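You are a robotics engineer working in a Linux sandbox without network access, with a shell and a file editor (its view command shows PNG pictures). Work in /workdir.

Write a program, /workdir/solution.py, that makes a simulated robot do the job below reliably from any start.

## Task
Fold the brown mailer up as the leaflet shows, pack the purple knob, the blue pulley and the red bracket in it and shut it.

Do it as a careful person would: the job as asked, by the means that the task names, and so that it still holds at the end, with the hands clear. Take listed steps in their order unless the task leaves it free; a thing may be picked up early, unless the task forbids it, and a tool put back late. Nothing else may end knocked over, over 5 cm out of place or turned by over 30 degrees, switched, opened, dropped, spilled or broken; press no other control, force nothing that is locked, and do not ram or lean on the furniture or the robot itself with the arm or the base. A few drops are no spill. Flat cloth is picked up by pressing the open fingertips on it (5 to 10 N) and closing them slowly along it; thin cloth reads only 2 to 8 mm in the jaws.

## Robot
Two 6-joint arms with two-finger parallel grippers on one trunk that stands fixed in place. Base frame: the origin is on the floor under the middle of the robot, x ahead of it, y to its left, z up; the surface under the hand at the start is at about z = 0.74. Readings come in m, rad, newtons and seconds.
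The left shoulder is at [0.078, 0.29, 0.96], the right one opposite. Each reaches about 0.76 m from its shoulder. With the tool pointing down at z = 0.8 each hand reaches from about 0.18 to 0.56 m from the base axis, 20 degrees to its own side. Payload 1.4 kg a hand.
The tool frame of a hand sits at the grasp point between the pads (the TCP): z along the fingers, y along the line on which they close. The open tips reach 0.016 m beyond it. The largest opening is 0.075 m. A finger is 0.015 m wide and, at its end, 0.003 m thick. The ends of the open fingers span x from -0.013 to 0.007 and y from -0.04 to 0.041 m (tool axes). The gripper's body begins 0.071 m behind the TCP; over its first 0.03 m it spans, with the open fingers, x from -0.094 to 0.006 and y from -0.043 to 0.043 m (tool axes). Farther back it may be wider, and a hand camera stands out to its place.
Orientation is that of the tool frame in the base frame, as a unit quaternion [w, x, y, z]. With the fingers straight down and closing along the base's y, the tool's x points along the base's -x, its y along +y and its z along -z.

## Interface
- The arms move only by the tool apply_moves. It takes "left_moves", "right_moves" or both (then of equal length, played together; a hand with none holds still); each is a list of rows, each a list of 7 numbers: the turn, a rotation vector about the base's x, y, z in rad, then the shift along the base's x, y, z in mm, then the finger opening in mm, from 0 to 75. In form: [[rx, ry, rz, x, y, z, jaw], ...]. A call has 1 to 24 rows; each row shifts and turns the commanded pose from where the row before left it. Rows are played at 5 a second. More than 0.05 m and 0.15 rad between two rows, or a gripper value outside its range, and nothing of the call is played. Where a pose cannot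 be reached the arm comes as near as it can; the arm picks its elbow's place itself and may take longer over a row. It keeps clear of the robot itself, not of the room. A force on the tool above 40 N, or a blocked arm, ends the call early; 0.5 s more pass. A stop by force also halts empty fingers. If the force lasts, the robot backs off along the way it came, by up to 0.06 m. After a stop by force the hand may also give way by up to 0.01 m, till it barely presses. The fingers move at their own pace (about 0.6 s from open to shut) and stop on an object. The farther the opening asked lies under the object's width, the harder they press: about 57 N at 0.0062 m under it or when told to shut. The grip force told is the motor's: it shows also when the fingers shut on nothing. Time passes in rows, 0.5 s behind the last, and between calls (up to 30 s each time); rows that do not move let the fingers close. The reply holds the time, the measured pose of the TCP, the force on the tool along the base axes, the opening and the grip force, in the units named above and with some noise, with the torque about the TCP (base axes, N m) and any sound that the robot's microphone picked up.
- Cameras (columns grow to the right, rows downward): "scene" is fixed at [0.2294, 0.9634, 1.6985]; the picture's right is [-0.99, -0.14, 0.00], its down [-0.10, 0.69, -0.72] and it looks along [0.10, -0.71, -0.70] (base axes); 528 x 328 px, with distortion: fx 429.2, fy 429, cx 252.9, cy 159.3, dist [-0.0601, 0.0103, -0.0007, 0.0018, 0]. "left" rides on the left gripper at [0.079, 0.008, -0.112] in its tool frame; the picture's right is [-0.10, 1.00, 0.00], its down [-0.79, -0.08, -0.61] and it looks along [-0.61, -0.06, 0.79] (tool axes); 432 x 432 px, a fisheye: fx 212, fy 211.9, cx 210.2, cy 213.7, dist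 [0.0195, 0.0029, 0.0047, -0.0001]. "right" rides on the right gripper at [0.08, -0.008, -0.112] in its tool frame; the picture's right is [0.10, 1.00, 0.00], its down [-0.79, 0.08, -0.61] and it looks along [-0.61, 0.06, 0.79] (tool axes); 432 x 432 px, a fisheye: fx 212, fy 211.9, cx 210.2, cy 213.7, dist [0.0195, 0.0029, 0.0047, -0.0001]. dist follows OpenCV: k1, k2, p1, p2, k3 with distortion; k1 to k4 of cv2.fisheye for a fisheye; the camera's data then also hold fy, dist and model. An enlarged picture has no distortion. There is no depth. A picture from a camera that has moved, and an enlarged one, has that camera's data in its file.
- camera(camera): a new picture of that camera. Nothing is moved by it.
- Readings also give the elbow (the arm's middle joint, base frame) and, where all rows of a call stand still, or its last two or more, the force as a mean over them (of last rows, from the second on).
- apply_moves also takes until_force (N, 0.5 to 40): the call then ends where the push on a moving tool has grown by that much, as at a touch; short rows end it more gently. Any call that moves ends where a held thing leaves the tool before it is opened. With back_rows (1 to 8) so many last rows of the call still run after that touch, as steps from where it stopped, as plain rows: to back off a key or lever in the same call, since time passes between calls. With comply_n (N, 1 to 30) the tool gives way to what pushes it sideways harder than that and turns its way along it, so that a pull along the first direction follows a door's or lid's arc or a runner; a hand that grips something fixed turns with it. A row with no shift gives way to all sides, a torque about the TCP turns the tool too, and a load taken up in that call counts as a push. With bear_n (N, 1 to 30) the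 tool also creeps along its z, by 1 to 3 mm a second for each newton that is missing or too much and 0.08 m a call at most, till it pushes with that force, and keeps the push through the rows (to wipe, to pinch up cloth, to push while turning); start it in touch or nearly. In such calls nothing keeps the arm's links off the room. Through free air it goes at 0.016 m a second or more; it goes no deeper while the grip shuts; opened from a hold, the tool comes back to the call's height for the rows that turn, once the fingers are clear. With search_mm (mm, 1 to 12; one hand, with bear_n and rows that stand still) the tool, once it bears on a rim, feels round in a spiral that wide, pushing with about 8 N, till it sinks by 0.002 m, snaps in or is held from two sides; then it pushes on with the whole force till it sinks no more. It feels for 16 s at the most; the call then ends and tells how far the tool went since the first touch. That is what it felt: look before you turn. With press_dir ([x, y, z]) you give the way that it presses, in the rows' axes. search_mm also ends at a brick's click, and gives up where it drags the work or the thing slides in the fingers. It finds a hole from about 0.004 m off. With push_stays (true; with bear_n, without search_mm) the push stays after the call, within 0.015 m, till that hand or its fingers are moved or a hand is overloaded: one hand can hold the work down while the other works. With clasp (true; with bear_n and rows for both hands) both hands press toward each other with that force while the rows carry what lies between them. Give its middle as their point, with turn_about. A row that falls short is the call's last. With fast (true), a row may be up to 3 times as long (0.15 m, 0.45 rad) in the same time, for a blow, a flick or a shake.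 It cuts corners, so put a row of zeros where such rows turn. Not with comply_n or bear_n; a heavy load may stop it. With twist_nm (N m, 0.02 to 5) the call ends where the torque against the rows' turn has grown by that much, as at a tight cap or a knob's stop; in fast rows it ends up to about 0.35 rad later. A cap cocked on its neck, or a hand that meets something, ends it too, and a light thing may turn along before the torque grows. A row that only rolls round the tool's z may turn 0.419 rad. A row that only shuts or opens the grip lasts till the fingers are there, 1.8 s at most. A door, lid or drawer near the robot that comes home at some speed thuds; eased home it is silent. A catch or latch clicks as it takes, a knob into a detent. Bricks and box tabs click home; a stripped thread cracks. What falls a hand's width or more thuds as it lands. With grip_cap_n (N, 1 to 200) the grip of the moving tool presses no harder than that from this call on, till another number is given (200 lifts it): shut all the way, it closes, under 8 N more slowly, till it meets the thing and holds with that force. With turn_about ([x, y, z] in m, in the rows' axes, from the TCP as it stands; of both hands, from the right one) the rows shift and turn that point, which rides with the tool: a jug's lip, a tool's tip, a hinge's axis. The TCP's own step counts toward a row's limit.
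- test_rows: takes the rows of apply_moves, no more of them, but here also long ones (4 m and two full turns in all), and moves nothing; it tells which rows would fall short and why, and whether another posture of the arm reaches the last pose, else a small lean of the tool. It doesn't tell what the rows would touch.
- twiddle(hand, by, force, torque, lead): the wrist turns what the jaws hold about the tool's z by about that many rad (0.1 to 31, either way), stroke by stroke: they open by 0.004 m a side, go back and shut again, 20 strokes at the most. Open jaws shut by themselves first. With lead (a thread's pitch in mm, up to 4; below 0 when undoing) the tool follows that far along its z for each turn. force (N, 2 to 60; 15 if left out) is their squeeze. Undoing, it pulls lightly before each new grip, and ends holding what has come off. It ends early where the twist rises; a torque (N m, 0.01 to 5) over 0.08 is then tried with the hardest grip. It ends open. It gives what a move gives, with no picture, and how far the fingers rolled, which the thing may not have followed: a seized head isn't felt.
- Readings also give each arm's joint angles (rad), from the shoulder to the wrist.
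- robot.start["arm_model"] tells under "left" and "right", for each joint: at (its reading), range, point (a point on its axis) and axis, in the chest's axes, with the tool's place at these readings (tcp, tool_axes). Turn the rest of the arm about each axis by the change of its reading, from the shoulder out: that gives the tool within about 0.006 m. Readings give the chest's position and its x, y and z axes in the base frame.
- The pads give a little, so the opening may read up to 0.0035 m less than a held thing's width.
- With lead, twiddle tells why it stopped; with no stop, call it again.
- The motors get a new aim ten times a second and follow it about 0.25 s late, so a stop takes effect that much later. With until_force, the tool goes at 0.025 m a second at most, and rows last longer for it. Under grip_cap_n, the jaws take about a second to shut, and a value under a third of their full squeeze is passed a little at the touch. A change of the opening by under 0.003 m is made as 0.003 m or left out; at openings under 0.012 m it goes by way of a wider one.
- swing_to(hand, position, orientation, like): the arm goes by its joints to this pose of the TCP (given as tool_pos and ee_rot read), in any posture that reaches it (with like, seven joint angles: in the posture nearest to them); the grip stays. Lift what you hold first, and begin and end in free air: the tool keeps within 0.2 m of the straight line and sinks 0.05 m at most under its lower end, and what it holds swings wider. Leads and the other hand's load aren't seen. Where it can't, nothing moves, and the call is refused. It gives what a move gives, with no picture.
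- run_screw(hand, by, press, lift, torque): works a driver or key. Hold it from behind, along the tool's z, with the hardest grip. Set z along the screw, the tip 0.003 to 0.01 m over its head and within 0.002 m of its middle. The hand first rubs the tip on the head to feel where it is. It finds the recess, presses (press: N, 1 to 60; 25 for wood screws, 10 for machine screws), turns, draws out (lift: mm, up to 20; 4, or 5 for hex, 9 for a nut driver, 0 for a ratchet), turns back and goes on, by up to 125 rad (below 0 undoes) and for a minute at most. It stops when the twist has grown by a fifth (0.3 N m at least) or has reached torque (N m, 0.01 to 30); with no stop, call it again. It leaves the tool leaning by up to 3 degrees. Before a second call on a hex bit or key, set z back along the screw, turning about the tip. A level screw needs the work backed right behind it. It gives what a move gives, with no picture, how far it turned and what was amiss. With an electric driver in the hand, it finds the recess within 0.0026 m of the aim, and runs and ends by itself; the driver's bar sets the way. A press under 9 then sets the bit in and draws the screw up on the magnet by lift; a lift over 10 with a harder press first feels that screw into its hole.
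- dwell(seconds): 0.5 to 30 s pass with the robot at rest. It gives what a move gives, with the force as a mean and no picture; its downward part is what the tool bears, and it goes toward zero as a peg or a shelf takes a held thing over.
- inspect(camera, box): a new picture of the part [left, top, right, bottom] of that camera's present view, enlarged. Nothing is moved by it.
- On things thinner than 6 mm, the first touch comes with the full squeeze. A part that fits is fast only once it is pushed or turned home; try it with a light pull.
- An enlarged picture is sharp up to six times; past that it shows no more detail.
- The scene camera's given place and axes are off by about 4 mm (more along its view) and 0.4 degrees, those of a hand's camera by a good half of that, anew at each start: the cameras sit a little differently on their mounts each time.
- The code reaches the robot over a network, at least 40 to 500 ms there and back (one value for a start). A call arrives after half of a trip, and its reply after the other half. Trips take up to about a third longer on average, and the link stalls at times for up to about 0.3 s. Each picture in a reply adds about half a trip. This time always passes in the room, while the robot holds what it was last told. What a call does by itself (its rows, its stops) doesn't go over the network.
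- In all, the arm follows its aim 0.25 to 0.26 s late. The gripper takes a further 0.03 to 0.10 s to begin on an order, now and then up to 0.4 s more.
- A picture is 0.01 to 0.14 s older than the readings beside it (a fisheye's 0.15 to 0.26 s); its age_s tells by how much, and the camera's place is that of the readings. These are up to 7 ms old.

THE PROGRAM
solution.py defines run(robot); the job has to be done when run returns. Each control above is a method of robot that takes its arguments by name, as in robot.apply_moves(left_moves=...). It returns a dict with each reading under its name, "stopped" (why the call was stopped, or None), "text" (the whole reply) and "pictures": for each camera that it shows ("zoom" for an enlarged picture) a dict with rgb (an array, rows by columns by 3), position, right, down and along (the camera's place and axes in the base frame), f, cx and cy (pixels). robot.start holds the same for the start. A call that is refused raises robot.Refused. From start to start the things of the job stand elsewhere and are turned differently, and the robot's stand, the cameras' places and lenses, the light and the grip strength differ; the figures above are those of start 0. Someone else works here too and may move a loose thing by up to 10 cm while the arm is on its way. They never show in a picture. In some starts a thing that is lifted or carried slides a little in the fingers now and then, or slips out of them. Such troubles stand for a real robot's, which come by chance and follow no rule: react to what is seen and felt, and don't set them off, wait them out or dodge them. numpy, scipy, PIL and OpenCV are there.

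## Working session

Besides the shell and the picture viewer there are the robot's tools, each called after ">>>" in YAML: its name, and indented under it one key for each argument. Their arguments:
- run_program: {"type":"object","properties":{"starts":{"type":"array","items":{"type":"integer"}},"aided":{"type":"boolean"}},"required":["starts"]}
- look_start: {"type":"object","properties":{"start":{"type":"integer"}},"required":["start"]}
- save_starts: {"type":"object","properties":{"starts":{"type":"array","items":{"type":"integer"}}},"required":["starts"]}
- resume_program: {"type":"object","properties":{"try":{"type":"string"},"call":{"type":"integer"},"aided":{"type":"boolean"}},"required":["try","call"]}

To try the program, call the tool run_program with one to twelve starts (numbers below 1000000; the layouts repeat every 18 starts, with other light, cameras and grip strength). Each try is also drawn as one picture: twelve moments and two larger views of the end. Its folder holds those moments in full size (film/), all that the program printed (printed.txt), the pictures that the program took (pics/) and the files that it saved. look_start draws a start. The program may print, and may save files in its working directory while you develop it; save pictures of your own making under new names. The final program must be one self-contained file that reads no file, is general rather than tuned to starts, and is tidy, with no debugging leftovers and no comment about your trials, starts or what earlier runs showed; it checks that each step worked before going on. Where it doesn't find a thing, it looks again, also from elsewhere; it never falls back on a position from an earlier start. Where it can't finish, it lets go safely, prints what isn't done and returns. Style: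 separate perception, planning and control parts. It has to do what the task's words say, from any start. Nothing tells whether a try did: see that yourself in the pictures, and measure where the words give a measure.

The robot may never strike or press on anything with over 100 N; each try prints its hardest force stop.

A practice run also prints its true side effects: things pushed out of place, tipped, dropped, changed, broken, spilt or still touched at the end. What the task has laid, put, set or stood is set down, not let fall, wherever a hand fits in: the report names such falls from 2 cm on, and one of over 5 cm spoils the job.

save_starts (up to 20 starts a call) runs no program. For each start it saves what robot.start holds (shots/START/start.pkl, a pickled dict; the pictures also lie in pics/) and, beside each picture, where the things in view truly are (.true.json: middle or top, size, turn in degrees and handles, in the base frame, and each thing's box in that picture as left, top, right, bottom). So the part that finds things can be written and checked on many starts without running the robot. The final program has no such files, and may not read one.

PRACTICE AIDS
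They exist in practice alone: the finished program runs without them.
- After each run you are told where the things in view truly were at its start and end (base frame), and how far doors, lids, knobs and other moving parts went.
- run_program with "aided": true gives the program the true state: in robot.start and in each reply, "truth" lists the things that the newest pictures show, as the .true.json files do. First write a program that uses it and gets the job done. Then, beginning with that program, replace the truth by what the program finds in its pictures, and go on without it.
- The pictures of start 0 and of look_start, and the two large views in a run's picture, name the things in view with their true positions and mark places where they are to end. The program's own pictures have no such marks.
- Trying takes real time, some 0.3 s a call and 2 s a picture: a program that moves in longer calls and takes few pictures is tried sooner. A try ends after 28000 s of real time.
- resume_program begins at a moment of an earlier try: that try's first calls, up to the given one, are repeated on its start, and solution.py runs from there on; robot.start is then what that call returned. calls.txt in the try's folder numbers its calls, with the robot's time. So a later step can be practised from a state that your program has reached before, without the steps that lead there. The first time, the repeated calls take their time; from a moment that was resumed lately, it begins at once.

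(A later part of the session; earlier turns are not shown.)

>>> run_program:
  starts: [478365,450969,237820,708924,212706,273422,294863,158983,898191,103943,298075,861802]

```text
start 478365: the program ran to its end; ended at 730 s after 507 calls; force stops 0; side effects: none; picture: runs/099_start478365/film.png
truly, at the start (base frame, m): brown mailer middle [0.252, 0.252, 0.741], turned -72.0 degrees; purple knob middle [0.203, 0.532, 0.75], turned 65.0 degrees; brown mailer inside top [0.256, 0.253, 0.743], turned -72.0 degrees; blue pulley middle [0.42, 0.09, 0.75], turned 65.0 degrees; red bracket middle [0.35, -0.079, 0.75], turned 15.0 degrees; brown mailer right inner wall middle [0.31, 0.069, 0.741], turned to 0.0 degrees (shut 90.0, open 0.0); brown mailer right wall top middle [0.301, 0.1, 0.741], turned to 0.0 degrees (shut 90.0, open 0.0); brown mailer right front ear middle [0.204, 0.108, 0.741], turned to -0.0 degrees (shut 90.0, open 0.0); brown mailer right outer wall middle [0.291, 0.13, 0.741], turned to 0.0 degrees (shut 90.0, open 0.0); brown mailer left back ear middle [0.3, 0.396, 0.741], turned to 0.0 degrees (shut 90.0, open 0.0); mailer leaflet middle [0.479, 0.54, 0.873], turned -28.0 degrees; brown mailer left wall top middle [0.203, 0.404, 0.741], turned to 0.0 degrees (shut 90.0, open 0.0); brown mailer left inner wall middle [0.194, 0.435, 0.741], turned to 0.0 degrees (shut 90.0, open 0.0); brown mailer left outer wall middle [0.213, 0.373, 0.741], turned to 0.0 degrees (shut 90.0, open 0.0); brown mailer left lid wing middle [0.391, 0.41, 0.741], turned to 0.0 degrees (shut 90.0, open 0.0); brown mailer right back ear middle [0.374, 0.163, 0.741], turned to 0.0 degrees (shut 90.0, open 0.0)
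truly, at the end (base frame, m): brown mailer left wall top middle [0.353, 0.145, 0.8], turned to 80.4 degrees (shut 90.0, open 0.0); brown mailer right wall top middle [0.368, -0.045, 0.8], turned to 82.0 degrees (shut 90.0, open 0.0); brown mailer left lid wing middle [0.354, 0.137, 0.776], turned to 90.2 degrees (shut 90.0, open 0.0); brown mailer right lid wing middle [0.367, -0.035, 0.776], turned to 95.3 degrees (shut 90.0, open 0.0); brown mailer left inner wall middle [0.354, 0.141, 0.772], turned to 98.8 degrees (shut 90.0, open 0.0); brown mailer left outer wall middle [0.353, 0.148, 0.771], turned to 89.6 degrees (shut 90.0, open 0.0); brown mailer right outer wall middle [0.368, -0.048, 0.771], turned to 89.6 degrees (shut 90.0, open 0.0); brown mailer right inner wall middle [0.367, -0.041, 0.772], turned to 97.2 degrees (shut 90.0, open 0.0); brown mailer lid middle [0.361, 0.05, 0.797], turned to 91.0 degrees (shut 90.0, open 0.0); brown mailer front wall middle [0.299, 0.045, 0.77], turned to 89.2 degrees (shut 90.0, open 0.0); brown mailer tuck flap middle [0.302, 0.046, 0.769], turned to 88.6 degrees (shut 90.0, open 0.0); brown mailer back wall middle [0.421, 0.055, 0.771], turned to 91.2 degrees (shut 90.0, open 0.0); crank middle [0.506, -0.003, 0.766], turned 135.0 degrees; bearing plate middle [0.523, -0.141, 0.744], turned -45.0 degrees; spacer tube middle [0.57, -0.066, 0.763], turned -45.0 degrees; spool pinion middle [0.546, 0.057, 0.774], turned -45.0 degrees
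truly, parts that move: brown mailer right inner wall turns from 90 (shut) to 0 (open) degrees: 0 at the start, 0 to 105.5 on the way, 97.2 at the end; brown mailer right wall top turns from 90 (shut) to 0 (open) degrees: 0 at the start, 0 to 98.1 on the way, 82 at the end; brown mailer right front ear turns from 90 (shut) to 0 (open) degrees: -0 at the start, -0 to 162.5 on the way, 89.5 at the end; brown mailer right outer wall turns from 90 (shut) to 0 (open) degrees: 0 at the start, 0 to 90.4 on the way, 89.6 at the end; brown mailer left back ear turns from 90 (shut) to 0 (open) degrees: 0 at the start, -38.9 to 170.3 on the way, 89.6 at the end; brown mailer left wall top turns from 90 (shut) to 0 (open) degrees: 0 at the start, 0 to 99.1 on the way, 80.4 at the end; brown mailer left inner wall turns from 90 (shut) to 0 (open) degrees: 0 at the start, 0 to 110.8 on the way, 98.8 at the end; brown mailer left outer wall turns from 90 (shut) to 0 (open) degrees: 0 at the start, 0 to 90.4 on the way, 89.6 at the end

start 450969: the program ran to its end; ended at 890 s after 553 calls; force stops 0; side effects: none; picture: runs/099_start450969/film.png
truly, at the start (base frame, m): brown mailer middle [0.252, 0.252, 0.741], turned -72.0 degrees; purple knob middle [0.203, 0.532, 0.75], turned 65.0 degrees; brown mailer inside top [0.256, 0.253, 0.743], turned -72.0 degrees; blue pulley middle [0.42, 0.09, 0.75], turned 65.0 degrees; red bracket middle [0.35, -0.079, 0.75], turned 15.0 degrees; brown mailer right inner wall middle [0.31, 0.069, 0.741], turned to 0.0 degrees (shut 90.0, open 0.0); brown mailer right wall top middle [0.301, 0.1, 0.741], turned to 0.0 degrees (shut 90.0, open 0.0); brown mailer right front ear middle [0.204, 0.108, 0.741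], turned to -0.0 degrees (shut 90.0, open 0.0); brown mailer right outer wall middle [0.291, 0.13, 0.741], turned to 0.0 degrees (shut 90.0, open 0.0); brown mailer left back ear middle [0.3, 0.396, 0.741], turned to 0.0 degrees (shut 90.0, open 0.0); brown mailer back wall middle [0.338, 0.279, 0.741], turned to -0.0 degrees (shut 90.0, open 0.0); brown mailer right back ear middle [0.374, 0.163, 0.741], turned to 0.0 degrees (shut 90.0, open 0.0); brown mailer left outer wall middle [0.213, 0.373, 0.741], turned to 0.0 degrees (shut 90.0, open 0.0); brown mailer left wall top middle [0.203, 0.404, 0.741], turned to 0.0 degrees (shut 90.0, open 0.0); brown mailer left lid wing middle [0.391, 0.41, 0.741], turned to 0.0 degrees (shut 90.0, open 0.0); crank middle [0.506, -0.003, 0.766], turned 135.0 degrees
truly, at the end (base frame, m): brown mailer left wall top middle [0.356, 0.149, 0.8], turned to 80.4 degrees (shut 90.0, open 0.0); brown mailer right wall top middle [0.371, -0.041, 0.8], turned to 82.6 degrees (shut 90.0, open 0.0); brown mailer left lid wing middle [0.356, 0.139, 0.776], turned to 93.2 degrees (shut 90.0, open 0.0); brown mailer left inner wall middle [0.356, 0.145, 0.772], turned to 98.7 degrees (shut 90.0, open 0.0); brown mailer left outer wall middle [0.355, 0.152, 0.771], turned to 89.6 degrees (shut 90.0, open 0.0); brown mailer right lid wing middle [0.37, -0.032, 0.776], turned to 93.2 degrees (shut 90.0, open 0.0); brown mailer right outer wall middle [0.371, -0.044, 0.771], turned to 89.6 degrees (shut 90.0, open 0.0); brown mailer right inner wall middle [0.37, -0.037, 0.772], turned to 96.7 degrees (shut 90.0, open 0.0); brown mailer lid middle [0.364, 0.054, 0.797], turned to 91.0 degrees (shut 90.0, open 0.0); brown mailer front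 wall middle [0.301, 0.049, 0.77], turned to 89.2 degrees (shut 90.0, open 0.0); brown mailer tuck flap middle [0.304, 0.049, 0.769], turned to 88.5 degrees (shut 90.0, open 0.0); brown mailer back wall middle [0.424, 0.059, 0.771], turned to 91.2 degrees (shut 90.0, open 0.0); crank middle [0.512, 0.002, 0.766], turned 118.0 degrees; bearing plate middle [0.523, -0.141, 0.744], turned -45.0 degrees; spacer tube middle [0.57, -0.066, 0.763], turned -45.0 degrees; spool pinion middle [0.546, 0.057, 0.774], turned -45.0 degrees
truly, parts that move: brown mailer right inner wall turns from 90 (shut) to 0 (open) degrees: 0 at the start, 0 to 111.7 on the way, 96.7 at the end; brown mailer right wall top turns from 90 (shut) to 0 (open) degrees: 0 at the start, 0 to 98.5 on the way, 82.6 at the end; brown mailer right front ear turns from 90 (shut) to 0 (open) degrees: -0 at the start, -0 to 162.1 on the way, 89.5 at the end; brown mailer right outer wall turns from 90 (shut) to 0 (open) degrees: 0 at the start, 0 to 90.4 on the way, 89.6 at the end; brown mailer left back ear turns from 90 (shut) to 0 (open) degrees: 0 at the start, -45 to 171 on the way, 89.6 at the end; brown mailer back wall turns from 90 (shut) to 0 (open) degrees: -0 at the start, -0 to 152.4 on the way, 91.2 at the end; brown mailer right back ear turns from 90 (shut) to 0 (open) degrees: 0 at the start, -45 to 157 on the way, 89.6 at the end; brown mailer left outer wall turns from 90 (shut) to 0 (open) degrees: 0 at the start, 0 to 90.5 on the way, 89.6 at the end
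While folding the second side: stopped in row 10 (left hand): the arm was blocked; the commanded pose is now the measured one

start 237820: the program ran to its end; ended at 761 s after 484 calls; force stops 0; side effects: none; picture: runs/099_start237820/film.png
truly, at the start (base frame, m): brown mailer middle [0.32, -0.01, 0.741], turned -71.0 degrees; purple knob middle [0.521, 0.238, 0.75], turned -118.0 degrees; brown mailer inside top [0.324, -0.009, 0.743], turned -71.0 degrees; blue pulley middle [0.534, -0.234, 0.75], turned 15.0 degrees; red bracket middle [0.287, -0.295, 0.75], turned 56.0 degrees; brown mailer right inner wall middle [0.383, -0.191, 0.741], turned to 0.0 degrees (shut 90.0, open 0.0); brown mailer right wall top middle [0.373, -0.161, 0.741], turned to 0.0 degrees (shut 90.0, open 0.0); brown mailer right front ear middle [0.276, -0.155, 0.741], turned to -0.0 degrees (shut 90.0, open 0.0); brown mailer right outer wall middle [0.362, -0.13, 0.741], turned to 0.0 degrees (shut 90.0, open 0.0); brown mailer left outer wall middle [0.278, 0.11, 0.741], turned to 0.0 degrees (shut 90.0, open 0.0); crank middle [0.356, -0.36, 0.766], turned 90.0 degrees; brown mailer left wall top middle [0.267, 0.141, 0.741], turned to 0.0 degrees (shut 90.0, open 0.0); brown mailer left front ear middle [0.195, 0.076, 0.741], turned to -0.0 degrees (shut 90.0, open 0.0); spool pinion middle [0.426, -0.346, 0.774], turned -90.0 degrees; brown mailer right back ear middle [0.445, -0.096, 0.741], turned to 0.0 degrees (shut 90.0, open 0.0); brown mailer left inner wall middle [0.257, 0.171, 0.741], turned to 0.0 degrees (shut 90.0, open 0.0)
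truly, at the end (base frame, m): brown mailer left wall top middle [0.351, 0.066, 0.8], turned to 80.5 degrees (shut 90.0, open 0.0); brown mailer right wall top middle [0.364, -0.124, 0.8], turned to 82.1 degrees (shut 90.0, open 0.0); brown mailer left lid wing middle [0.352, 0.056, 0.776], turned to 93.3 degrees (shut 90.0, open 0.0); brown mailer left inner wall middle [0.352, 0.062, 0.772], turned to 98.7 degrees (shut 90.0, open 0.0); brown mailer left outer wall middle [0.351, 0.069, 0.771], turned to 89.6 degrees (shut 90.0, open 0.0); brown mailer right lid wing middle [0.363, -0.115, 0.776], turned to 93.4 degrees (shut 90.0, open 0.0); brown mailer right outer wall middle [0.364, -0.128, 0.771], turned to 89.6 degrees (shut 90.0, open 0.0); brown mailer right inner wall middle [0.363, -0.12, 0.772], turned to 97.1 degrees (shut 90.0, open 0.0); brown mailer lid middle [0.358, -0.029, 0.797], turned to 91.0 degrees (shut 90.0, open 0.0); brown mailer front wall middle [0.296, -0.033, 0.77], turned to 89.3 degrees (shut 90.0, open 0.0); brown mailer tuck flap middle [0.299, -0.033, 0.769], turned to 88.5 degrees (shut 90.0, open 0.0); brown mailer back wall middle [0.418, -0.025, 0.771], turned to 91.1 degrees (shut 90.0, open 0.0); crank middle [0.356, -0.36, 0.766], turned 90.0 degrees; spool pinion middle [0.426, -0.346, 0.774], turned -90.0 degrees; crank gear middle [0.426, -0.416, 0.783], turned -90.0 degrees; gear holder middle [0.393, -0.421, 0.747], turned -90.0 degrees
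truly, parts that move: brown mailer right inner wall turns from 90 (shut) to 0 (open) degrees: 0 at the start, 0 to 112.9 on the way, 97.1 at the end; brown mailer right wall top turns from 90 (shut) to 0 (open) degrees: 0 at the start, 0 to 98.2 on the way, 82.1 at the end; brown mailer right front ear turns from 90 (shut) to 0 (open) degrees: -0 at the start, -0 to 164.5 on the way, 89.5 at the end; brown mailer right outer wall turns from 90 (shut) to 0 (open) degrees: 0 at the start, 0 to 90.4 on the way, 89.6 at the end; brown mailer left outer wall turns from 90 (shut) to 0 (open) degrees: 0 at the start, 0 to 90.3 on the way, 89.6 at the end; brown mailer left wall top turns from 90 (shut) to 0 (open) degrees: 0 at the start, 0 to 98.9 on the way, 80.5 at the end; brown mailer left front ear turns from 90 (shut) to 0 (open) degrees: -0 at the start, -0.1 to 165.2 on the way, 89.5 at the end; brown mailer right back ear turns from 90 (shut) to 0 (open) degrees: 0 at the start, -28 to 150 on the way, 89.6 at the end

start 708924: the program ran to its end; ended at 702 s after 469 calls; force stops 0; side effects: none; picture: runs/099_start708924/film.png
truly, at the start (base frame, m): brown mailer middle [0.355, -0.009, 0.741], turned -53.0 degrees; purple knob middle [0.619, 0.214, 0.75], turned -129.0 degrees; brown mailer inside top [0.358, -0.007, 0.743], turned -53.0 degrees; blue pulley middle [0.28, -0.224, 0.75], turned 66.0 degrees; red bracket middle [0.534, -0.237, 0.75], turned -96.0 degrees; brown mailer right front ear middle [0.356, -0.16, 0.741], turned to -0.0 degrees (shut 90.0, open 0.0); brown mailer right outer wall middle [0.431, -0.111, 0.741], turned to 0.0 degrees (shut 90.0, open 0.0); brown mailer right wall top middle [0.45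, -0.137, 0.741], turned to 0.0 degrees (shut 90.0, open 0.0); brown mailer right inner wall middle [0.469, -0.163, 0.741], turned to 0.0 degrees (shut 90.0, open 0.0); brown mailer front wall middle [0.283, -0.063, 0.741], turned to 0.0 degrees (shut 90.0, open 0.0); brown mailer left back ear middle [0.354, 0.142, 0.741], turned to 0.0 degrees (shut 90.0, open 0.0); spool pinion middle [0.426, -0.346, 0.774], turned -90.0 degrees; brown mailer left outer wall middle [0.279, 0.093, 0.741], turned to 0.0 degrees (shut 90.0, open 0.0); crank middle [0.356, -0.36, 0.766], turned 90.0 degrees; brown mailer left wall top middle [0.26, 0.119, 0.741], turned to 0.0 degrees (shut 90.0, open 0.0); brown mailer left inner wall middle [0.241, 0.145, 0.741], turned to 0.0 degrees (shut 90.0, open 0.0)
truly, at the end (base frame, m): brown mailer left wall top middle [0.361, 0.077, 0.8], turned to 80.5 degrees (shut 90.0, open 0.0); brown mailer right wall top middle [0.376, -0.113, 0.8], turned to 82.1 degrees (shut 90.0, open 0.0); brown mailer left lid wing middle [0.361, 0.069, 0.776], turned to 89.0 degrees (shut 90.0, open 0.0); brown mailer right lid wing middle [0.375, -0.104, 0.776], turned to 92.3 degrees (shut 90.0, open 0.0); brown mailer left inner wall middle [0.361, 0.073, 0.772], turned to 98.7 degrees (shut 90.0, open 0.0); brown mailer left outer wall middle [0.361, 0.081, 0.771], turned to 89.6 degrees (shut 90.0, open 0.0); brown mailer right outer wall middle [0.376, -0.116, 0.771], turned to 89.6 degrees (shut 90.0, open 0.0); brown mailer right inner wall middle [0.376, -0.109, 0.772], turned to 97.1 degrees (shut 90.0, open 0.0); brown mailer lid middle [0.369, -0.018, 0.797], turned to 91.1 degrees (shut 90.0, open 0.0); brown mailer front wall middle [0.307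, -0.023, 0.77], turned to 89.3 degrees (shut 90.0, open 0.0); brown mailer tuck flap middle [0.31, -0.022, 0.769], turned to 88.5 degrees (shut 90.0, open 0.0); brown mailer back wall middle [0.429, -0.013, 0.771], turned to 91.1 degrees (shut 90.0, open 0.0); spool pinion middle [0.426, -0.346, 0.774], turned -90.0 degrees; crank middle [0.356, -0.36, 0.766], turned 90.0 degrees; crank gear middle [0.426, -0.416, 0.783], turned -90.0 degrees; red hex driver middle [0.485, 0.384, 0.818], turned -90.0 degrees
truly, parts that move: brown mailer right front ear turns from 90 (shut) to 0 (open) degrees: -0 at the start, -0 to 163.9 on the way, 89.5 at the end; brown mailer right outer wall turns from 90 (shut) to 0 (open) degrees: 0 at the start, 0 to 90.4 on the way, 89.6 at the end; brown mailer right wall top turns from 90 (shut) to 0 (open) degrees: 0 at the start, 0 to 98.7 on the way, 82.1 at the end; brown mailer right inner wall turns from 90 (shut) to 0 (open) degrees: 0 at the start, 0 to 111.6 on the way, 97.1 at the end; brown mailer front wall turns from 90 (shut) to 0 (open) degrees: 0 at the start, 0 to 90.1 on the way, 89.3 at the end; brown mailer left back ear turns from 90 (shut) to 0 (open) degrees: 0 at the start, -32.9 to 158.5 on the way, 89.6 at the end; brown mailer left outer wall turns from 90 (shut) to 0 (open) degrees: 0 at the start, 0 to 90 on the way, 89.6 at the end; brown mailer left wall top turns from 90 (shut) to 0 (open) degrees: 0 at the start, 0 to 98.5 on the way, 80.5 at the end

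start 212706: the program ran to its end; ended at 711 s after 485 calls; force stops 0; side effects: none; picture: runs/099_start212706/film.png
truly, at the start (base frame, m): brown mailer middle [0.273, 0.05, 0.741], turned -111.0 degrees; purple knob middle [0.479, 0.291, 0.75], turned 9.0 degrees; brown mailer inside top [0.277, 0.049, 0.743], turned -111.0 degrees; blue pulley middle [0.318, -0.201, 0.75], turned -165.0 degrees; red bracket middle [0.453, -0.226, 0.75], turned -50.0 degrees; spacer tube middle [0.356, -0.452, 0.763], turned -90.0 degrees; bearing plate middle [0.27, -0.42, 0.744], turned -90.0 degrees; spacer tube middle [0.356, -0.4, 0.763], turned -90.0 degrees; brown mailer left outer wall middle [0.32, 0.169, 0.741], turned to 0.0 degrees (shut 90.0, open 0.0); brown mailer left wall top middle [0.332, 0.199, 0.741], turned to 0.0 degrees (shut 90.0, open 0.0); brown mailer left front ear middle [0.235, 0.197, 0.741], turned to -0.0 degrees (shut 90.0, open 0.0); double gear middle [0.426, -0.448, 0.774], turned -90.0 degrees; brown mailer left inner wall middle [0.343, 0.229, 0.741], turned to 0.0 degrees (shut 90.0, open 0.0); crank gear middle [0.426, -0.366, 0.783], turned -90.0 degrees; brown mailer left back ear middle [0.401, 0.132, 0.741], turned to 0.0 degrees (shut 90.0, open 0.0); crank middle [0.356, -0.31, 0.766], turned 90.0 degrees
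truly, at the end (base frame, m): brown mailer left wall top middle [0.38, 0.126, 0.8], turned to 82.4 degrees (shut 90.0, open 0.0); brown mailer right wall top middle [0.359, -0.064, 0.8], turned to 80.5 degrees (shut 90.0, open 0.0); brown mailer left lid wing middle [0.378, 0.116, 0.776], turned to 92.7 degrees (shut 90.0, open 0.0); brown mailer left outer wall middle [0.38, 0.129, 0.771], turned to 89.6 degrees (shut 90.0, open 0.0); brown mailer left inner wall middle [0.379, 0.122, 0.772], turned to 96.8 degrees (shut 90.0, open 0.0); brown mailer right lid wing middle [0.36, -0.056, 0.776], turned to 89.9 degrees (shut 90.0, open 0.0); brown mailer right outer wall middle [0.359, -0.067, 0.771], turned to 89.6 degrees (shut 90.0, open 0.0); brown mailer right inner wall middle [0.36, -0.06, 0.772], turned to 98.7 degrees (shut 90.0, open 0.0); brown mailer lid middle [0.37, 0.031, 0.797], turned to 91.0 degrees (shut 90.0, open 0.0); brown mailer front wall middle [0.308, 0.037, 0.77], turned to 89.2 degrees (shut 90.0, open 0.0); brown mailer tuck flap middle [0.311, 0.037, 0.769], turned to 88.5 degrees (shut 90.0, open 0.0); brown mailer back wall middle [0.43, 0.024, 0.771], turned to 91.2 degrees (shut 90.0, open 0.0); crank middle [0.356, -0.31, 0.766], turned 90.0 degrees; spool pinion middle [0.426, -0.296, 0.774], turned -90.0 degrees; red hex driver middle [0.485, 0.434, 0.818], turned -90.0 degrees; crank gear middle [0.426, -0.366, 0.783], turned -90.0 degrees
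truly, parts that move: brown mailer left outer wall turns from 90 (shut) to 0 (open) degrees: 0 at the start, 0 to 90.4 on the way, 89.6 at the end; brown mailer left wall top turns from 90 (shut) to 0 (open) degrees: 0 at the start, 0 to 98.4 on the way, 82.4 at the end; brown mailer left front ear turns from 90 (shut) to 0 (open) degrees: -0 at the start, -0 to 161 on the way, 89.5 at the end; brown mailer left inner wall turns from 90 (shut) to 0 (open) degrees: 0 at the start, 0 to 109.2 on the way, 96.8 at the end; brown mailer left back ear turns from 90 (shut) to 0 (open) degrees: 0 at the start, -32.1 to 156.8 on the way, 89.6 at the end; brown mailer right back ear turns from 90 (shut) to 0 (open) degrees: 0 at the start, -32.1 to 157.8 on the way, 89.5 at the end; brown mailer right lid wing turns from 90 (shut) to 0 (open) degrees: 0 at the start, 0 to 152.5 on the way, 89.9 at the end; brown mailer right outer wall turns from 90 (shut) to 0 (open) degrees: 0 at the start, 0 to 90.3 on the way, 89.6 at the end

start 273422: the program ran to its end; ended at 714 s after 482 calls; force stops 0; side effects: none; picture: runs/099_start273422/film.png
truly, at the start (base frame, m): brown mailer middle [0.334, -0.041, 0.741], turned -107.0 degrees; purple knob middle [0.512, 0.137, 0.75], turned -25.0 degrees; brown mailer inside top [0.337, -0.042, 0.743], turned -107.0 degrees; blue pulley middle [0.494, -0.355, 0.75], turned 173.0 degrees; red bracket middle [0.346, -0.38, 0.75], turned 149.0 degrees; brown mailer front wall middle [0.248, -0.014, 0.741], turned to 0.0 degrees (shut 90.0, open 0.0); brown mailer right inner wall middle [0.276, -0.224, 0.741], turned to 0.0 degrees (shut 90.0, open 0.0); brown mailer right wall top middle [0.286,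 -0.193, 0.741], turned to 0.0 degrees (shut 90.0, open 0.0); brown mailer left front ear middle [0.285, 0.103, 0.741], turned to -0.0 degrees (shut 90.0, open 0.0); brown mailer right outer wall middle [0.296, -0.162, 0.741], turned to 0.0 degrees (shut 90.0, open 0.0); brown mailer left outer wall middle [0.372, 0.081, 0.741], turned to 0.0 degrees (shut 90.0, open 0.0); brown mailer right back ear middle [0.382, -0.184, 0.741], turned to 0.0 degrees (shut 90.0, open 0.0); brown mailer left wall top middle [0.381, 0.112, 0.741], turned to 0.0 degrees (shut 90.0, open 0.0); brown mailer right front ear middle [0.212, -0.131, 0.741], turned to -0.0 degrees (shut 90.0, open 0.0); brown mailer back wall middle [0.42, -0.068, 0.741], turned to -0.0 degrees (shut 90.0, open 0.0); brown mailer left inner wall middle [0.391, 0.142, 0.741], turned to 0.0 degrees (shut 90.0, open 0.0)
truly, at the end (base frame, m): brown mailer left wall top middle [0.364, 0.041, 0.8], turned to 80.5 degrees (shut 90.0, open 0.0); brown mailer right wall top middle [0.378, -0.149, 0.8], turned to 81.5 degrees (shut 90.0, open 0.0); brown mailer left lid wing middle [0.365, 0.033, 0.776], turned to 90.5 degrees (shut 90.0, open 0.0); brown mailer left inner wall middle [0.364, 0.038, 0.772], turned to 98.7 degrees (shut 90.0, open 0.0); brown mailer left outer wall middle [0.364, 0.045, 0.771], turned to 89.6 degrees (shut 90.0, open 0.0); brown mailer right lid wing middle [0.377, -0.139, 0.776], turned to 95.0 degrees (shut 90.0, open 0.0); brown mailer right outer wall middle [0.378, -0.152, 0.771], turned to 89.6 degrees (shut 90.0, open 0.0); brown mailer right inner wall middle [0.378, -0.145, 0.772], turned to 97.7 degrees (shut 90.0, open 0.0); brown mailer lid middle [0.371, -0.054,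 0.797], turned to 91.0 degrees (shut 90.0, open 0.0); brown mailer front wall middle [0.309, -0.058, 0.77], turned to 89.3 degrees (shut 90.0, open 0.0); brown mailer tuck flap middle [0.312, -0.058, 0.769], turned to 88.5 degrees (shut 90.0, open 0.0); brown mailer back wall middle [0.432, -0.049, 0.771], turned to 91.1 degrees (shut 90.0, open 0.0); red hex driver middle [0.535, 0.284, 0.818], turned -90.0 degrees; crank middle [0.406, -0.46, 0.766], turned 90.0 degrees; spool pinion middle [0.476, -0.446, 0.774], turned -90.0 degrees; tool stand middle [0.503, 0.33, 0.763], turned -90.0 degrees
truly, parts that move: brown mailer front wall turns from 90 (shut) to 0 (open) degrees: 0 at the start, 0 to 89.6 on the way, 89.3 at the end; brown mailer right inner wall turns from 90 (shut) to 0 (open) degrees: 0 at the start, 0 to 111.4 on the way, 97.7 at the end; brown mailer right wall top turns from 90 (shut) to 0 (open) degrees: 0 at the start, 0 to 98.6 on the way, 81.5 at the end; brown mailer left front ear turns from 90 (shut) to 0 (open) degrees: -0 at the start, -0 to 158.2 on the way, 89.5 at the end; brown mailer right outer wall turns from 90 (shut) to 0 (open) degrees: 0 at the start, 0 to 90.4 on the way, 89.6 at the end; brown mailer left outer wall turns from 90 (shut) to 0 (open) degrees: 0 at the start, 0 to 90.4 on the way, 89.6 at the end; brown mailer right back ear turns from 90 (shut) to 0 (open) degrees: 0 at the start, -21.5 to 152.8 on the way, 89.6 at the end; brown mailer left wall top turns from 90 (shut) to 0 (open) degrees: 0 at the start, 0 to 98.2 on the way, 80.5 at the end

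start 294863: the program ran to its end; ended at 747 s after 505 calls; force stops 0; side effects: none; picture: runs/099_start294863/film.png
truly, at the start (base frame, m): brown mailer middle [0.279, -0.103, 0.741], turned -83.0 degrees; purple knob middle [0.529, 0.101, 0.75], turned -85.0 degrees; brown mailer inside top [0.283, -0.102, 0.743], turned -83.0 degrees; blue pulley middle [0.413, -0.35, 0.75], turned 91.0 degrees; red bracket middle [0.512, -0.269, 0.75], turned 156.0 degrees; brown mailer left outer wall middle [0.264, 0.024, 0.741], turned to 0.0 degrees (shut 90.0, open 0.0); brown mailer left wall top middle [0.26, 0.056, 0.741], turned to 0.0 degrees (shut 90.0, open 0.0); brown mailer left inner wall middle [0.256, 0.088, 0.741], turned to 0.0 degrees (shut 90.0, open 0.0); brown mailer left back ear middle [0.353, 0.029, 0.741], turned to 0.0 degrees (shut 90.0, open 0.0); brown mailer left front ear middle [0.176, 0.008, 0.741], turned to -0.0 degrees (shut 90.0, open 0.0); brown mailer back wall middle [0.369, -0.092, 0.741], turned to -0.0 degrees (shut 90.0, open 0.0); brown mailer front wall middle [0.189, -0.113, 0.741], turned to 0.0 degrees (shut 90.0, open 0.0); brown mailer left lid wing middle [0.446, 0.026, 0.741], turned to 0.0 degrees (shut 90.0, open 0.0); brown mailer right wall top middle [0.297, -0.261, 0.741], turned to 0.0 degrees (shut 90.0, open 0.0); brown mailer right outer wall middle [0.294, -0.229, 0.741], turned to 0.0 degrees (shut 90.0, open 0.0); brown mailer right inner wall middle [0.301, -0.293, 0.741], turned to 0.0 degrees (shut 90.0, open 0.0)
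truly, at the end (base frame, m): brown mailer left wall top middle [0.379, 0.047, 0.8], turned to 81.3 degrees (shut 90.0, open 0.0); brown mailer right wall top middle [0.391, -0.143, 0.8], turned to 81.6 degrees (shut 90.0, open 0.0); brown mailer left lid wing middle [0.38, 0.038, 0.776], turned to 92.6 degrees (shut 90.0, open 0.0); brown mailer left inner wall middle [0.379, 0.044, 0.772], turned to 97.9 degrees (shut 90.0, open 0.0); brown mailer left outer wall middle [0.379, 0.051, 0.771], turned to 89.6 degrees (shut 90.0, open 0.0); brown mailer right lid wing middle [0.391, -0.134, 0.776], turned to 92.1 degrees (shut 90.0, open 0.0); brown mailer right outer wall middle [0.392, -0.146, 0.771], turned to 89.6 degrees (shut 90.0, open 0.0); brown mailer right inner wall middle [0.391, -0.139, 0.772], turned to 97.6 degrees (shut 90.0, open 0.0); brown mailer lid middle [0.386, -0.048, 0.797], turned to 91.0 degrees (shut 90.0, open 0.0); brown mailer front wall middle [0.324, -0.052, 0.77], turned to 89.2 degrees (shut 90.0, open 0.0); brown mailer tuck flap middle [0.327, -0.051, 0.769], turned to 88.6 degrees (shut 90.0, open 0.0); brown mailer back wall middle [0.446, -0.044, 0.771], turned to 91.2 degrees (shut 90.0, open 0.0); red hex driver middle [0.535, 0.284, 0.818], turned -90.0 degrees; crank middle [0.406, -0.46, 0.766], turned 90.0 degrees; spool pinion middle [0.476, -0.446, 0.774], turned -90.0 degrees; tool stand middle [0.503, 0.33, 0.763], turned -90.0 degrees
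truly, parts that move: brown mailer left outer wall turns from 90 (shut) to 0 (open) degrees: 0 at the start, 0 to 90.4 on the way, 89.6 at the end; brown mailer left wall top turns from 90 (shut) to 0 (open) degrees: 0 at the start, 0 to 99 on the way, 81.3 at the end; brown mailer left inner wall turns from 90 (shut) to 0 (open) degrees: 0 at the start, 0 to 99.5 on the way, 97.9 at the end; brown mailer left back ear turns from 90 (shut) to 0 (open) degrees: 0 at the start, -22.8 to 165.8 on the way, 89.6 at the end; brown mailer left front ear turns from 90 (shut) to 0 (open) degrees: -0 at the start, -0 to 157.7 on the way, 89.5 at the end; brown mailer back wall turns from 90 (shut) to 0 (open) degrees: -0 at the start, -0 to 145.8 on the way, 91.2 at the end; brown mailer front wall turns from 90 (shut) to 0 (open) degrees: 0 at the start, 0 to 89.6 on the way, 89.2 at the end; brown mailer left lid wing turns from 90 (shut) to 0 (open) degrees: 0 at the start, 0 to 156.9 on the way, 92.6 at the end

start 158983: the program ran to its end; ended at 807 s after 487 calls; force stops 0; side effects: none; picture: runs/099_start158983/film.png
truly, at the start (base frame, m): brown mailer middle [0.306, -0.01, 0.741], turned -116.0 degrees; purple knob middle [0.511, 0.165, 0.75], turned 126.0 degrees; brown mailer inside top [0.31, -0.012, 0.743], turned -116.0 degrees; blue pulley middle [0.425, -0.283, 0.75], turned 157.0 degrees; red bracket middle [0.344, -0.264, 0.75], turned -168.0 degrees; brown mailer front wall middle [0.225, 0.03, 0.741], turned to 0.0 degrees (shut 90.0, open 0.0); brown mailer left front ear middle [0.28, 0.139, 0.741], turned to -0.0 degrees (shut 90.0, open 0.0); brown mailer left outer wall middle [0.363, 0.104, 0.741], turned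 to 0.0 degrees (shut 90.0, open 0.0); brown mailer left wall top middle [0.377, 0.133, 0.741], turned to 0.0 degrees (shut 90.0, open 0.0); brown mailer right back ear middle [0.332, -0.159, 0.741], turned to 0.0 degrees (shut 90.0, open 0.0); brown mailer back wall middle [0.388, -0.05, 0.741], turned to -0.0 degrees (shut 90.0, open 0.0); brown mailer right front ear middle [0.172, -0.08, 0.741], turned to -0.0 degrees (shut 90.0, open 0.0); brown mailer left inner wall middle [0.391, 0.162, 0.741], turned to 0.0 degrees (shut 90.0, open 0.0); brown mailer right lid wing middle [0.421, -0.187, 0.741], turned to 0.0 degrees (shut 90.0, open 0.0); brown mailer left back ear middle [0.44, 0.06, 0.741], turned to 0.0 degrees (shut 90.0, open 0.0); brown mailer right outer wall middle [0.25, -0.124, 0.741], turned to 0.0 degrees (shut 90.0, open 0.0)
truly, at the end (base frame, m): brown mailer right wall top middle [0.361, -0.134, 0.8], turned to 80.6 degrees (shut 90.0, open 0.0); brown mailer left wall top middle [0.377, 0.055, 0.8], turned to 81.2 degrees (shut 90.0, open 0.0); brown mailer right lid wing middle [0.361, -0.125, 0.776], turned to 91.7 degrees (shut 90.0, open 0.0); brown mailer right outer wall middle [0.36, -0.138, 0.771], turned to 89.6 degrees (shut 90.0, open 0.0); brown mailer right inner wall middle [0.361, -0.13, 0.772], turned to 98.6 degrees (shut 90.0, open 0.0); brown mailer left lid wing middle [0.376, 0.046, 0.776], turned to 94.2 degrees (shut 90.0, open 0.0); brown mailer left inner wall middle [0.376, 0.052, 0.772], turned to 98.0 degrees (shut 90.0, open 0.0); brown mailer left outer wall middle [0.377, 0.059, 0.771], turned to 89.6 degrees (shut 90.0, open 0.0); brown mailer lid middle [0.369, -0.039, 0.797], turned to 91.2 degrees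 (shut 90.0, open 0.0); brown mailer front wall middle [0.307, -0.034, 0.77], turned to 89.4 degrees (shut 90.0, open 0.0); brown mailer tuck flap middle [0.31, -0.034, 0.769], turned to 88.4 degrees (shut 90.0, open 0.0); brown mailer back wall middle [0.429, -0.045, 0.771], turned to 91.0 degrees (shut 90.0, open 0.0); red hex driver middle [0.485, 0.334, 0.818], turned -90.0 degrees; crank middle [0.356, -0.41, 0.766], turned 90.0 degrees; spool pinion middle [0.426, -0.396, 0.774], turned -90.0 degrees; crank gear middle [0.426, -0.466, 0.783], turned -90.0 degrees
truly, parts that move: brown mailer front wall turns from 90 (shut) to 0 (open) degrees: 0 at the start, 0 to 90.2 on the way, 89.4 at the end; brown mailer left front ear turns from 90 (shut) to 0 (open) degrees: -0 at the start, -0 to 163.5 on the way, 89.5 at the end; brown mailer left outer wall turns from 90 (shut) to 0 (open) degrees: 0 at the start, 0 to 90.4 on the way, 89.6 at the end; brown mailer left wall top turns from 90 (shut) to 0 (open) degrees: 0 at the start, 0 to 98.3 on the way, 81.2 at the end; brown mailer right back ear turns from 90 (shut) to 0 (open) degrees: 0 at the start, -28.6 to 162.2 on the way, 89.5 at the end; brown mailer back wall turns from 90 (shut) to 0 (open) degrees: -0 at the start, -0 to 148.2 on the way, 91 at the end; brown mailer right front ear turns from 90 (shut) to 0 (open) degrees: -0 at the start, -0.6 to 168.3 on the way, 89.5 at the end; brown mailer left inner wall turns from 90 (shut) to 0 (open) degrees: 0 at the start, 0 to 111.2 on the way, 98 at the end

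start 898191: the program ran to its end; ended at 861 s after 478 calls; force stops 0; side effects: none; picture: runs/099_start898191/film.png
truly, at the start (base frame, m): brown mailer middle [0.329, 0.055, 0.741], turned -113.0 degrees; purple knob middle [0.509, 0.237, 0.75], turned 167.0 degrees; brown mailer inside top [0.333, 0.053, 0.743], turned -113.0 degrees; blue pulley middle [0.555, -0.232, 0.75], turned -51.0 degrees; red bracket middle [0.389, -0.203, 0.75], turned 54.0 degrees; brown mailer left outer wall middle [0.38, 0.172, 0.741], turned to 0.0 degrees (shut 90.0, open 0.0); brown mailer left wall top middle [0.392, 0.202, 0.741], turned to 0.0 degrees (shut 90.0, open 0.0); brown mailer left front ear middle [0.296, 0.203, 0.741], turned to -0.0 degrees (shut 90.0, open 0.0); brown mailer left inner wall middle [0.405, 0.231, 0.741], turned to 0.0 degrees (shut 90.0, open 0.0); spacer tube middle [0.406, -0.452, 0.763], turned -90.0 degrees; brown mailer left back ear middle [0.459, 0.132, 0.741], turned to 0.0 degrees (shut 90.0, open 0.0); bearing plate middle [0.32, -0.42, 0.744], turned -90.0 degrees; gearbox base middle [0.435, -0.62, 0.778], turned -90.0 degrees; brown mailer front wall middle [0.246, 0.091, 0.741], turned to 0.0 degrees (shut 90.0, open 0.0); spacer tube middle [0.406, -0.4, 0.763], turned -90.0 degrees; double gear middle [0.476, -0.448, 0.774], turned -90.0 degrees
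truly, at the end (base frame, m): brown mailer right wall top middle [0.347, -0.044, 0.8], turned to 80.5 degrees (shut 90.0, open 0.0); brown mailer left wall top middle [0.363, 0.146, 0.8], turned to 82.6 degrees (shut 90.0, open 0.0); brown mailer right lid wing middle [0.348, -0.035, 0.776], turned to 92.4 degrees (shut 90.0, open 0.0); brown mailer left lid wing middle [0.362, 0.137, 0.776], turned to 94.0 degrees (shut 90.0, open 0.0); brown mailer right inner wall middle [0.347, -0.04, 0.772], turned to 98.7 degrees (shut 90.0, open 0.0); brown mailer right outer wall middle [0.347, -0.047, 0.771], turned to 89.6 degrees (shut 90.0, open 0.0); brown mailer left outer wall middle [0.363, 0.149, 0.771], turned to 89.6 degrees (shut 90.0, open 0.0); brown mailer left inner wall middle [0.362, 0.142, 0.772], turned to 96.6 degrees (shut 90.0, open 0.0); brown mailer lid middle [0.355, 0.051, 0.797], turned to 91.0 degrees (shut 90.0, open 0.0); brown mailer front wall middle [0.293, 0.056, 0.77], turned to 89.3 degrees (shut 90.0, open 0.0); brown mailer tuck flap middle [0.296, 0.056, 0.769], turned to 88.5 degrees (shut 90.0, open 0.0); brown mailer back wall middle [0.416, 0.046, 0.771], turned to 91.1 degrees (shut 90.0, open 0.0); crank middle [0.406, -0.31, 0.766], turned 90.0 degrees; spool pinion middle [0.476, -0.296, 0.774], turned -90.0 degrees; red hex driver middle [0.535, 0.434, 0.818], turned -90.0 degrees; crank gear middle [0.476, -0.366, 0.783], turned -90.0 degrees
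truly, parts that move: brown mailer left outer wall turns from 90 (shut) to 0 (open) degrees: 0 at the start, 0 to 90.4 on the way, 89.6 at the end; brown mailer left wall top turns from 90 (shut) to 0 (open) degrees: 0 at the start, 0 to 98.2 on the way, 82.6 at the end; brown mailer left front ear turns from 90 (shut) to 0 (open) degrees: -0 at the start, -0 to 172 on the way, 89.5 at the end; brown mailer left inner wall turns from 90 (shut) to 0 (open) degrees: 0 at the start, 0 to 111.1 on the way, 96.6 at the end; brown mailer left back ear turns from 90 (shut) to 0 (open) degrees: 0 at the start, -26.8 to 149.8 on the way, 89.6 at the end; brown mailer front wall turns from 90 (shut) to 0 (open) degrees: 0 at the start, 0 to 89.9 on the way, 89.3 at the end; brown mailer right back ear turns from 90 (shut) to 0 (open) degrees: 0 at the start, -26.8 to 168.2 on the way, 89.6 at the end; brown mailer right lid wing turns from 90 (shut) to 0 (open) degrees: 0 at the start, 0 to 158 on the way, 92.4 at the end

start 103943: the program ran to its end; ended at 717 s after 484 calls; force stops 0; side effects: none; picture: runs/099_start103943/film.png
truly, at the start (base frame, m): brown mailer middle [0.253, -0.044, 0.741], turned -98.0 degrees; purple knob middle [0.511, 0.213, 0.75], turned 32.0 degrees; brown mailer inside top [0.257, -0.045, 0.743], turned -98.0 degrees; blue pulley middle [0.536, -0.252, 0.75], turned -135.0 degrees; red bracket middle [0.425, -0.301, 0.75], turned -179.0 degrees; brown mailer right back ear middle [0.324, -0.178, 0.741], turned to 0.0 degrees (shut 90.0, open 0.0); brown mailer right wall top middle [0.23, -0.202, 0.741], turned to 0.0 degrees (shut 90.0, open 0.0); brown mailer left outer wall middle [0.272, 0.082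, 0.741], turned to 0.0 degrees (shut 90.0, open 0.0); brown mailer right inner wall middle [0.225, -0.234, 0.741], turned to 0.0 degrees (shut 90.0, open 0.0); brown mailer left wall top middle [0.277, 0.114, 0.741], turned to 0.0 degrees (shut 90.0, open 0.0); brown mailer right outer wall middle [0.235, -0.17, 0.741], turned to 0.0 degrees (shut 90.0, open 0.0); brown mailer right lid wing middle [0.417, -0.178, 0.741], turned to 0.0 degrees (shut 90.0, open 0.0); brown mailer left inner wall middle [0.281, 0.146, 0.741], turned to 0.0 degrees (shut 90.0, open 0.0); brown mailer left front ear middle [0.183, 0.09, 0.741], turned to -0.0 degrees (shut 90.0, open 0.0); brown mailer left back ear middle [0.359, 0.064, 0.741], turned to 0.0 degrees (shut 90.0, open 0.0); crank middle [0.356, -0.41, 0.766], turned 90.0 degrees
truly, at the end (base frame, m): brown mailer left wall top middle [0.39, 0.064, 0.8], turned to 82.8 degrees (shut 90.0, open 0.0); brown mailer right wall top middle [0.378, -0.126, 0.8], turned to 80.5 degrees (shut 90.0, open 0.0); brown mailer left lid wing middle [0.389, 0.053, 0.776], turned to 95.7 degrees (shut 90.0, open 0.0); brown mailer right lid wing middle [0.379, -0.119, 0.776], turned to 89.0 degrees (shut 90.0, open 0.0); brown mailer left outer wall middle [0.39, 0.067, 0.771], turned to 89.6 degrees (shut 90.0, open 0.0); brown mailer left inner wall middle [0.389, 0.06, 0.772], turned to 96.4 degrees (shut 90.0, open 0.0); brown mailer right inner wall middle [0.379, -0.123, 0.772], turned to 98.7 degrees (shut 90.0, open 0.0); brown mailer right outer wall middle [0.378, -0.13, 0.771], turned to 89.6 degrees (shut 90.0, open 0.0); brown mailer lid middle [0.384, -0.031, 0.797], turned to 91.1 degrees (shut 90.0, open 0.0); brown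 mailer front wall middle [0.322, -0.028, 0.77], turned to 89.3 degrees (shut 90.0, open 0.0); brown mailer tuck flap middle [0.325, -0.028, 0.769], turned to 88.5 degrees (shut 90.0, open 0.0); brown mailer back wall middle [0.445, -0.035, 0.771], turned to 91.1 degrees (shut 90.0, open 0.0); red hex driver middle [0.485, 0.334, 0.818], turned -90.0 degrees; crank middle [0.356, -0.41, 0.766], turned 90.0 degrees; spool pinion middle [0.426, -0.396, 0.774], turned -90.0 degrees; tool stand middle [0.453, 0.38, 0.763], turned -90.0 degrees
truly, parts that move: brown mailer right back ear turns from 90 (shut) to 0 (open) degrees: 0 at the start, -28.2 to 157.8 on the way, 89.5 at the end; brown mailer right wall top turns from 90 (shut) to 0 (open) degrees: 0 at the start, 0 to 98.3 on the way, 80.5 at the end; brown mailer left outer wall turns from 90 (shut) to 0 (open) degrees: 0 at the start, 0 to 90.4 on the way, 89.6 at the end; brown mailer right inner wall turns from 90 (shut) to 0 (open) degrees: 0 at the start, 0 to 108.9 on the way, 98.7 at the end; brown mailer left wall top turns from 90 (shut) to 0 (open) degrees: 0 at the start, 0 to 99.1 on the way, 82.8 at the end; brown mailer right outer wall turns from 90 (shut) to 0 (open) degrees: 0 at the start, 0 to 90.5 on the way, 89.6 at the end; brown mailer right lid wing turns from 90 (shut) to 0 (open) degrees: 0 at the start, 0 to 149.8 on the way, 89 at the end; brown mailer left inner wall turns from 90 (shut) to 0 (open) degrees: 0 at the start, 0 to 109.3 on the way, 96.4 at the end

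start 298075: the program ran to its end; ended at 760 s after 464 calls; force stops 0; side effects: none; picture: runs/099_start298075/film.png
truly, at the start (base frame, m): brown mailer middle [0.369, -0.002, 0.741], turned -97.0 degrees; purple knob middle [0.638, 0.151, 0.75], turned -125.0 degrees; brown mailer inside top [0.373, -0.003, 0.743], turned -97.0 degrees; blue pulley middle [0.572, -0.274, 0.75], turned 41.0 degrees; red bracket middle [0.464, -0.272, 0.75], turned 70.0 degrees; bearing plate middle [0.37, -0.47, 0.744], turned -90.0 degrees; brown mailer front wall middle [0.28, 0.009, 0.741], turned to 0.0 degrees (shut 90.0, open 0.0); brown mailer left front ear middle [0.296, 0.13, 0.741], turned to -0.0 degrees (shut 90.0, open 0.0); spacer tube middle [0.456, -0.502, 0.763], turned -90.0 degrees; brown mailer left outer wall middle [0.385, 0.124, 0.741], turned to 0.0 degrees (shut 90.0, open 0.0); spacer tube middle [0.456, -0.45, 0.763], turned -90.0 degrees; brown mailer left wall top middle [0.389, 0.157, 0.741], turned to 0.0 degrees (shut 90.0, open 0.0); gearbox base middle [0.485, -0.67, 0.778], turned -90.0 degrees; brown mailer right front ear middle [0.266, -0.113, 0.741], turned to -0.0 degrees (shut 90.0, open 0.0); brown mailer left inner wall middle [0.393, 0.188, 0.741], turned to 0.0 degrees (shut 90.0, open 0.0); double gear middle [0.526, -0.498, 0.774], turned -90.0 degrees
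truly, at the end (base frame, m): brown mailer right wall top middle [0.357, -0.094, 0.8], turned to 80.5 degrees (shut 90.0, open 0.0); brown mailer left wall top middle [0.371, 0.096, 0.8], turned to 81.5 degrees (shut 90.0, open 0.0); brown mailer right lid wing middle [0.358, -0.085, 0.776], turned to 92.4 degrees (shut 90.0, open 0.0); brown mailer right inner wall middle [0.358, -0.09, 0.772], turned to 98.6 degrees (shut 90.0, open 0.0); brown mailer right outer wall middle [0.357, -0.097, 0.771], turned to 89.6 degrees (shut 90.0, open 0.0); brown mailer left lid wing middle [0.371, 0.086, 0.776], turned to 95.0 degrees (shut 90.0, open 0.0); brown mailer left outer wall middle [0.372, 0.099, 0.771], turned to 89.6 degrees (shut 90.0, open 0.0); brown mailer left inner wall middle [0.371, 0.092, 0.772], turned to 97.7 degrees (shut 90.0, open 0.0); brown mailer lid middle [0.365, 0.001, 0.797], turned to 91.2 degrees (shut 90.0, open 0.0); brown mailer front wall middle [0.303, 0.006, 0.77], turned to 89.4 degrees (shut 90.0, open 0.0); brown mailer tuck flap middle [0.306, 0.006, 0.769], turned to 88.4 degrees (shut 90.0, open 0.0); brown mailer back wall middle [0.425, -0.003, 0.771], turned to 91.0 degrees (shut 90.0, open 0.0); crank middle [0.456, -0.36, 0.766], turned 90.0 degrees; spool pinion middle [0.526, -0.346, 0.774], turned -90.0 degrees; red hex driver middle [0.585, 0.384, 0.818], turned -90.0 degrees; crank gear middle [0.526, -0.416, 0.783], turned -90.0 degrees
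truly, parts that move: brown mailer front wall turns from 90 (shut) to 0 (open) degrees: 0 at the start, 0 to 89.7 on the way, 89.4 at the end; brown mailer left front ear turns from 90 (shut) to 0 (open) degrees: -0 at the start, -0 to 172 on the way, 89.5 at the end; brown mailer left outer wall turns from 90 (shut) to 0 (open) degrees: 0 at the start, 0 to 90.4 on the way, 89.6 at the end; brown mailer left wall top turns from 90 (shut) to 0 (open) degrees: 0 at the start, 0 to 98 on the way, 81.5 at the end; brown mailer right front ear turns from 90 (shut) to 0 (open) degrees: -0 at the start, -0.5 to 163.2 on the way, 89.5 at the end; brown mailer left inner wall turns from 90 (shut) to 0 (open) degrees: 0 at the start, 0 to 111.6 on the way, 97.7 at the end; brown mailer right back ear turns from 90 (shut) to 0 (open) degrees: 0 at the start, -26.9 to 161.9 on the way, 89.6 at the end; brown mailer right wall top turns from 90 (shut) to 0 (open) degrees: 0 at the start, 0 to 98.1 on the way, 80.5 at the end

start 861802: the program ran to its end; ended at 745 s after 501 calls; force stops 0; side effects: none; picture: runs/099_start861802/film.png
truly, at the start (base frame, m): brown mailer middle [0.286, 0.096, 0.741], turned -111.0 degrees; purple knob middle [0.506, 0.277, 0.75], turned 40.0 degrees; brown mailer inside top [0.289, 0.095, 0.743], turned -111.0 degrees; blue pulley middle [0.436, -0.224, 0.75], turned -147.0 degrees; red bracket middle [0.216, -0.187, 0.75], turned -112.0 degrees; brown mailer right back ear middle [0.326, -0.049, 0.741], turned to 0.0 degrees (shut 90.0, open 0.0); brown mailer left back ear middle [0.412, 0.179, 0.741], turned to 0.0 degrees (shut 90.0, open 0.0); brown mailer left outer wall middle [0.331, 0.216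, 0.741], turned to 0.0 degrees (shut 90.0, open 0.0); brown mailer left wall top middle [0.342, 0.246, 0.741], turned to 0.0 degrees (shut 90.0, open 0.0); brown mailer right lid wing middle [0.417, -0.069, 0.741], turned to 0.0 degrees (shut 90.0, open 0.0); brown mailer right wall top middle [0.229, -0.053, 0.741], turned to 0.0 degrees (shut 90.0, open 0.0); brown mailer back wall middle [0.371, 0.064, 0.741], turned to -0.0 degrees (shut 90.0, open 0.0); brown mailer right outer wall middle [0.241, -0.023, 0.741], turned to 0.0 degrees (shut 90.0, open 0.0); brown mailer right inner wall middle [0.218, -0.083, 0.741], turned to 0.0 degrees (shut 90.0, open 0.0); brown mailer left inner wall middle [0.353, 0.276, 0.741], turned to 0.0 degrees (shut 90.0, open 0.0); brown mailer left lid wing middle [0.493, 0.134, 0.741], turned to 0.0 degrees (shut 90.0, open 0.0)
truly, at the end (base frame, m): brown mailer left wall top middle [0.337, 0.126, 0.8], turned to 80.5 degrees (shut 90.0, open 0.0); brown mailer right wall top middle [0.347, -0.064, 0.8], turned to 81.7 degrees (shut 90.0, open 0.0); brown mailer left lid wing middle [0.337, 0.117, 0.776], turned to 92.8 degrees (shut 90.0, open 0.0); brown mailer left inner wall middle [0.337, 0.122, 0.772], turned to 98.7 degrees (shut 90.0, open 0.0); brown mailer left outer wall middle [0.337, 0.129, 0.771], turned to 89.6 degrees (shut 90.0, open 0.0); brown mailer right lid wing middle [0.346, -0.055, 0.776], turned to 92.8 degrees (shut 90.0, open 0.0); brown mailer right outer wall middle [0.347, -0.067, 0.771], turned to 89.6 degrees (shut 90.0, open 0.0); brown mailer right inner wall middle [0.347, -0.06, 0.772], turned to 97.5 degrees (shut 90.0, open 0.0); brown mailer lid middle [0.342, 0.031, 0.797], turned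 to 91.0 degrees (shut 90.0, open 0.0); brown mailer front wall middle [0.28, 0.028, 0.77], turned to 89.2 degrees (shut 90.0, open 0.0); brown mailer tuck flap middle [0.283, 0.028, 0.769], turned to 88.6 degrees (shut 90.0, open 0.0); brown mailer back wall middle [0.403, 0.034, 0.771], turned to 91.2 degrees (shut 90.0, open 0.0); crank middle [0.356, -0.31, 0.766], turned 90.0 degrees; spool pinion middle [0.426, -0.296, 0.774], turned -90.0 degrees; crank gear middle [0.426, -0.366, 0.783], turned -90.0 degrees; red hex driver middle [0.485, 0.434, 0.818], turned -90.0 degrees
truly, parts that move: brown mailer right back ear turns from 90 (shut) to 0 (open) degrees: 0 at the start, -51.3 to 161.2 on the way, 89.6 at the end; brown mailer left back ear turns from 90 (shut) to 0 (open) degrees: 0 at the start, -51.3 to 168.6 on the way, 89.6 at the end; brown mailer left outer wall turns from 90 (shut) to 0 (open) degrees: 0 at the start, 0 to 90.5 on the way, 89.6 at the end; brown mailer left wall top turns from 90 (shut) to 0 (open) degrees: 0 at the start, 0 to 98.9 on the way, 80.5 at the end; brown mailer right lid wing turns from 90 (shut) to 0 (open) degrees: 0 at the start, -20.7 to 157.2 on the way, 92.8 at the end; brown mailer right wall top turns from 90 (shut) to 0 (open) degrees: 0 at the start, 0 to 98.8 on the way, 81.7 at the end; brown mailer back wall turns from 90 (shut) to 0 (open) degrees: -0 at the start, -0 to 154 on the way, 91.2 at the end; brown mailer right outer wall turns from 90 (shut) to 0 (open) degrees: 0 at the start, 0 to 90.4 on the way, 89.6 at the end
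```

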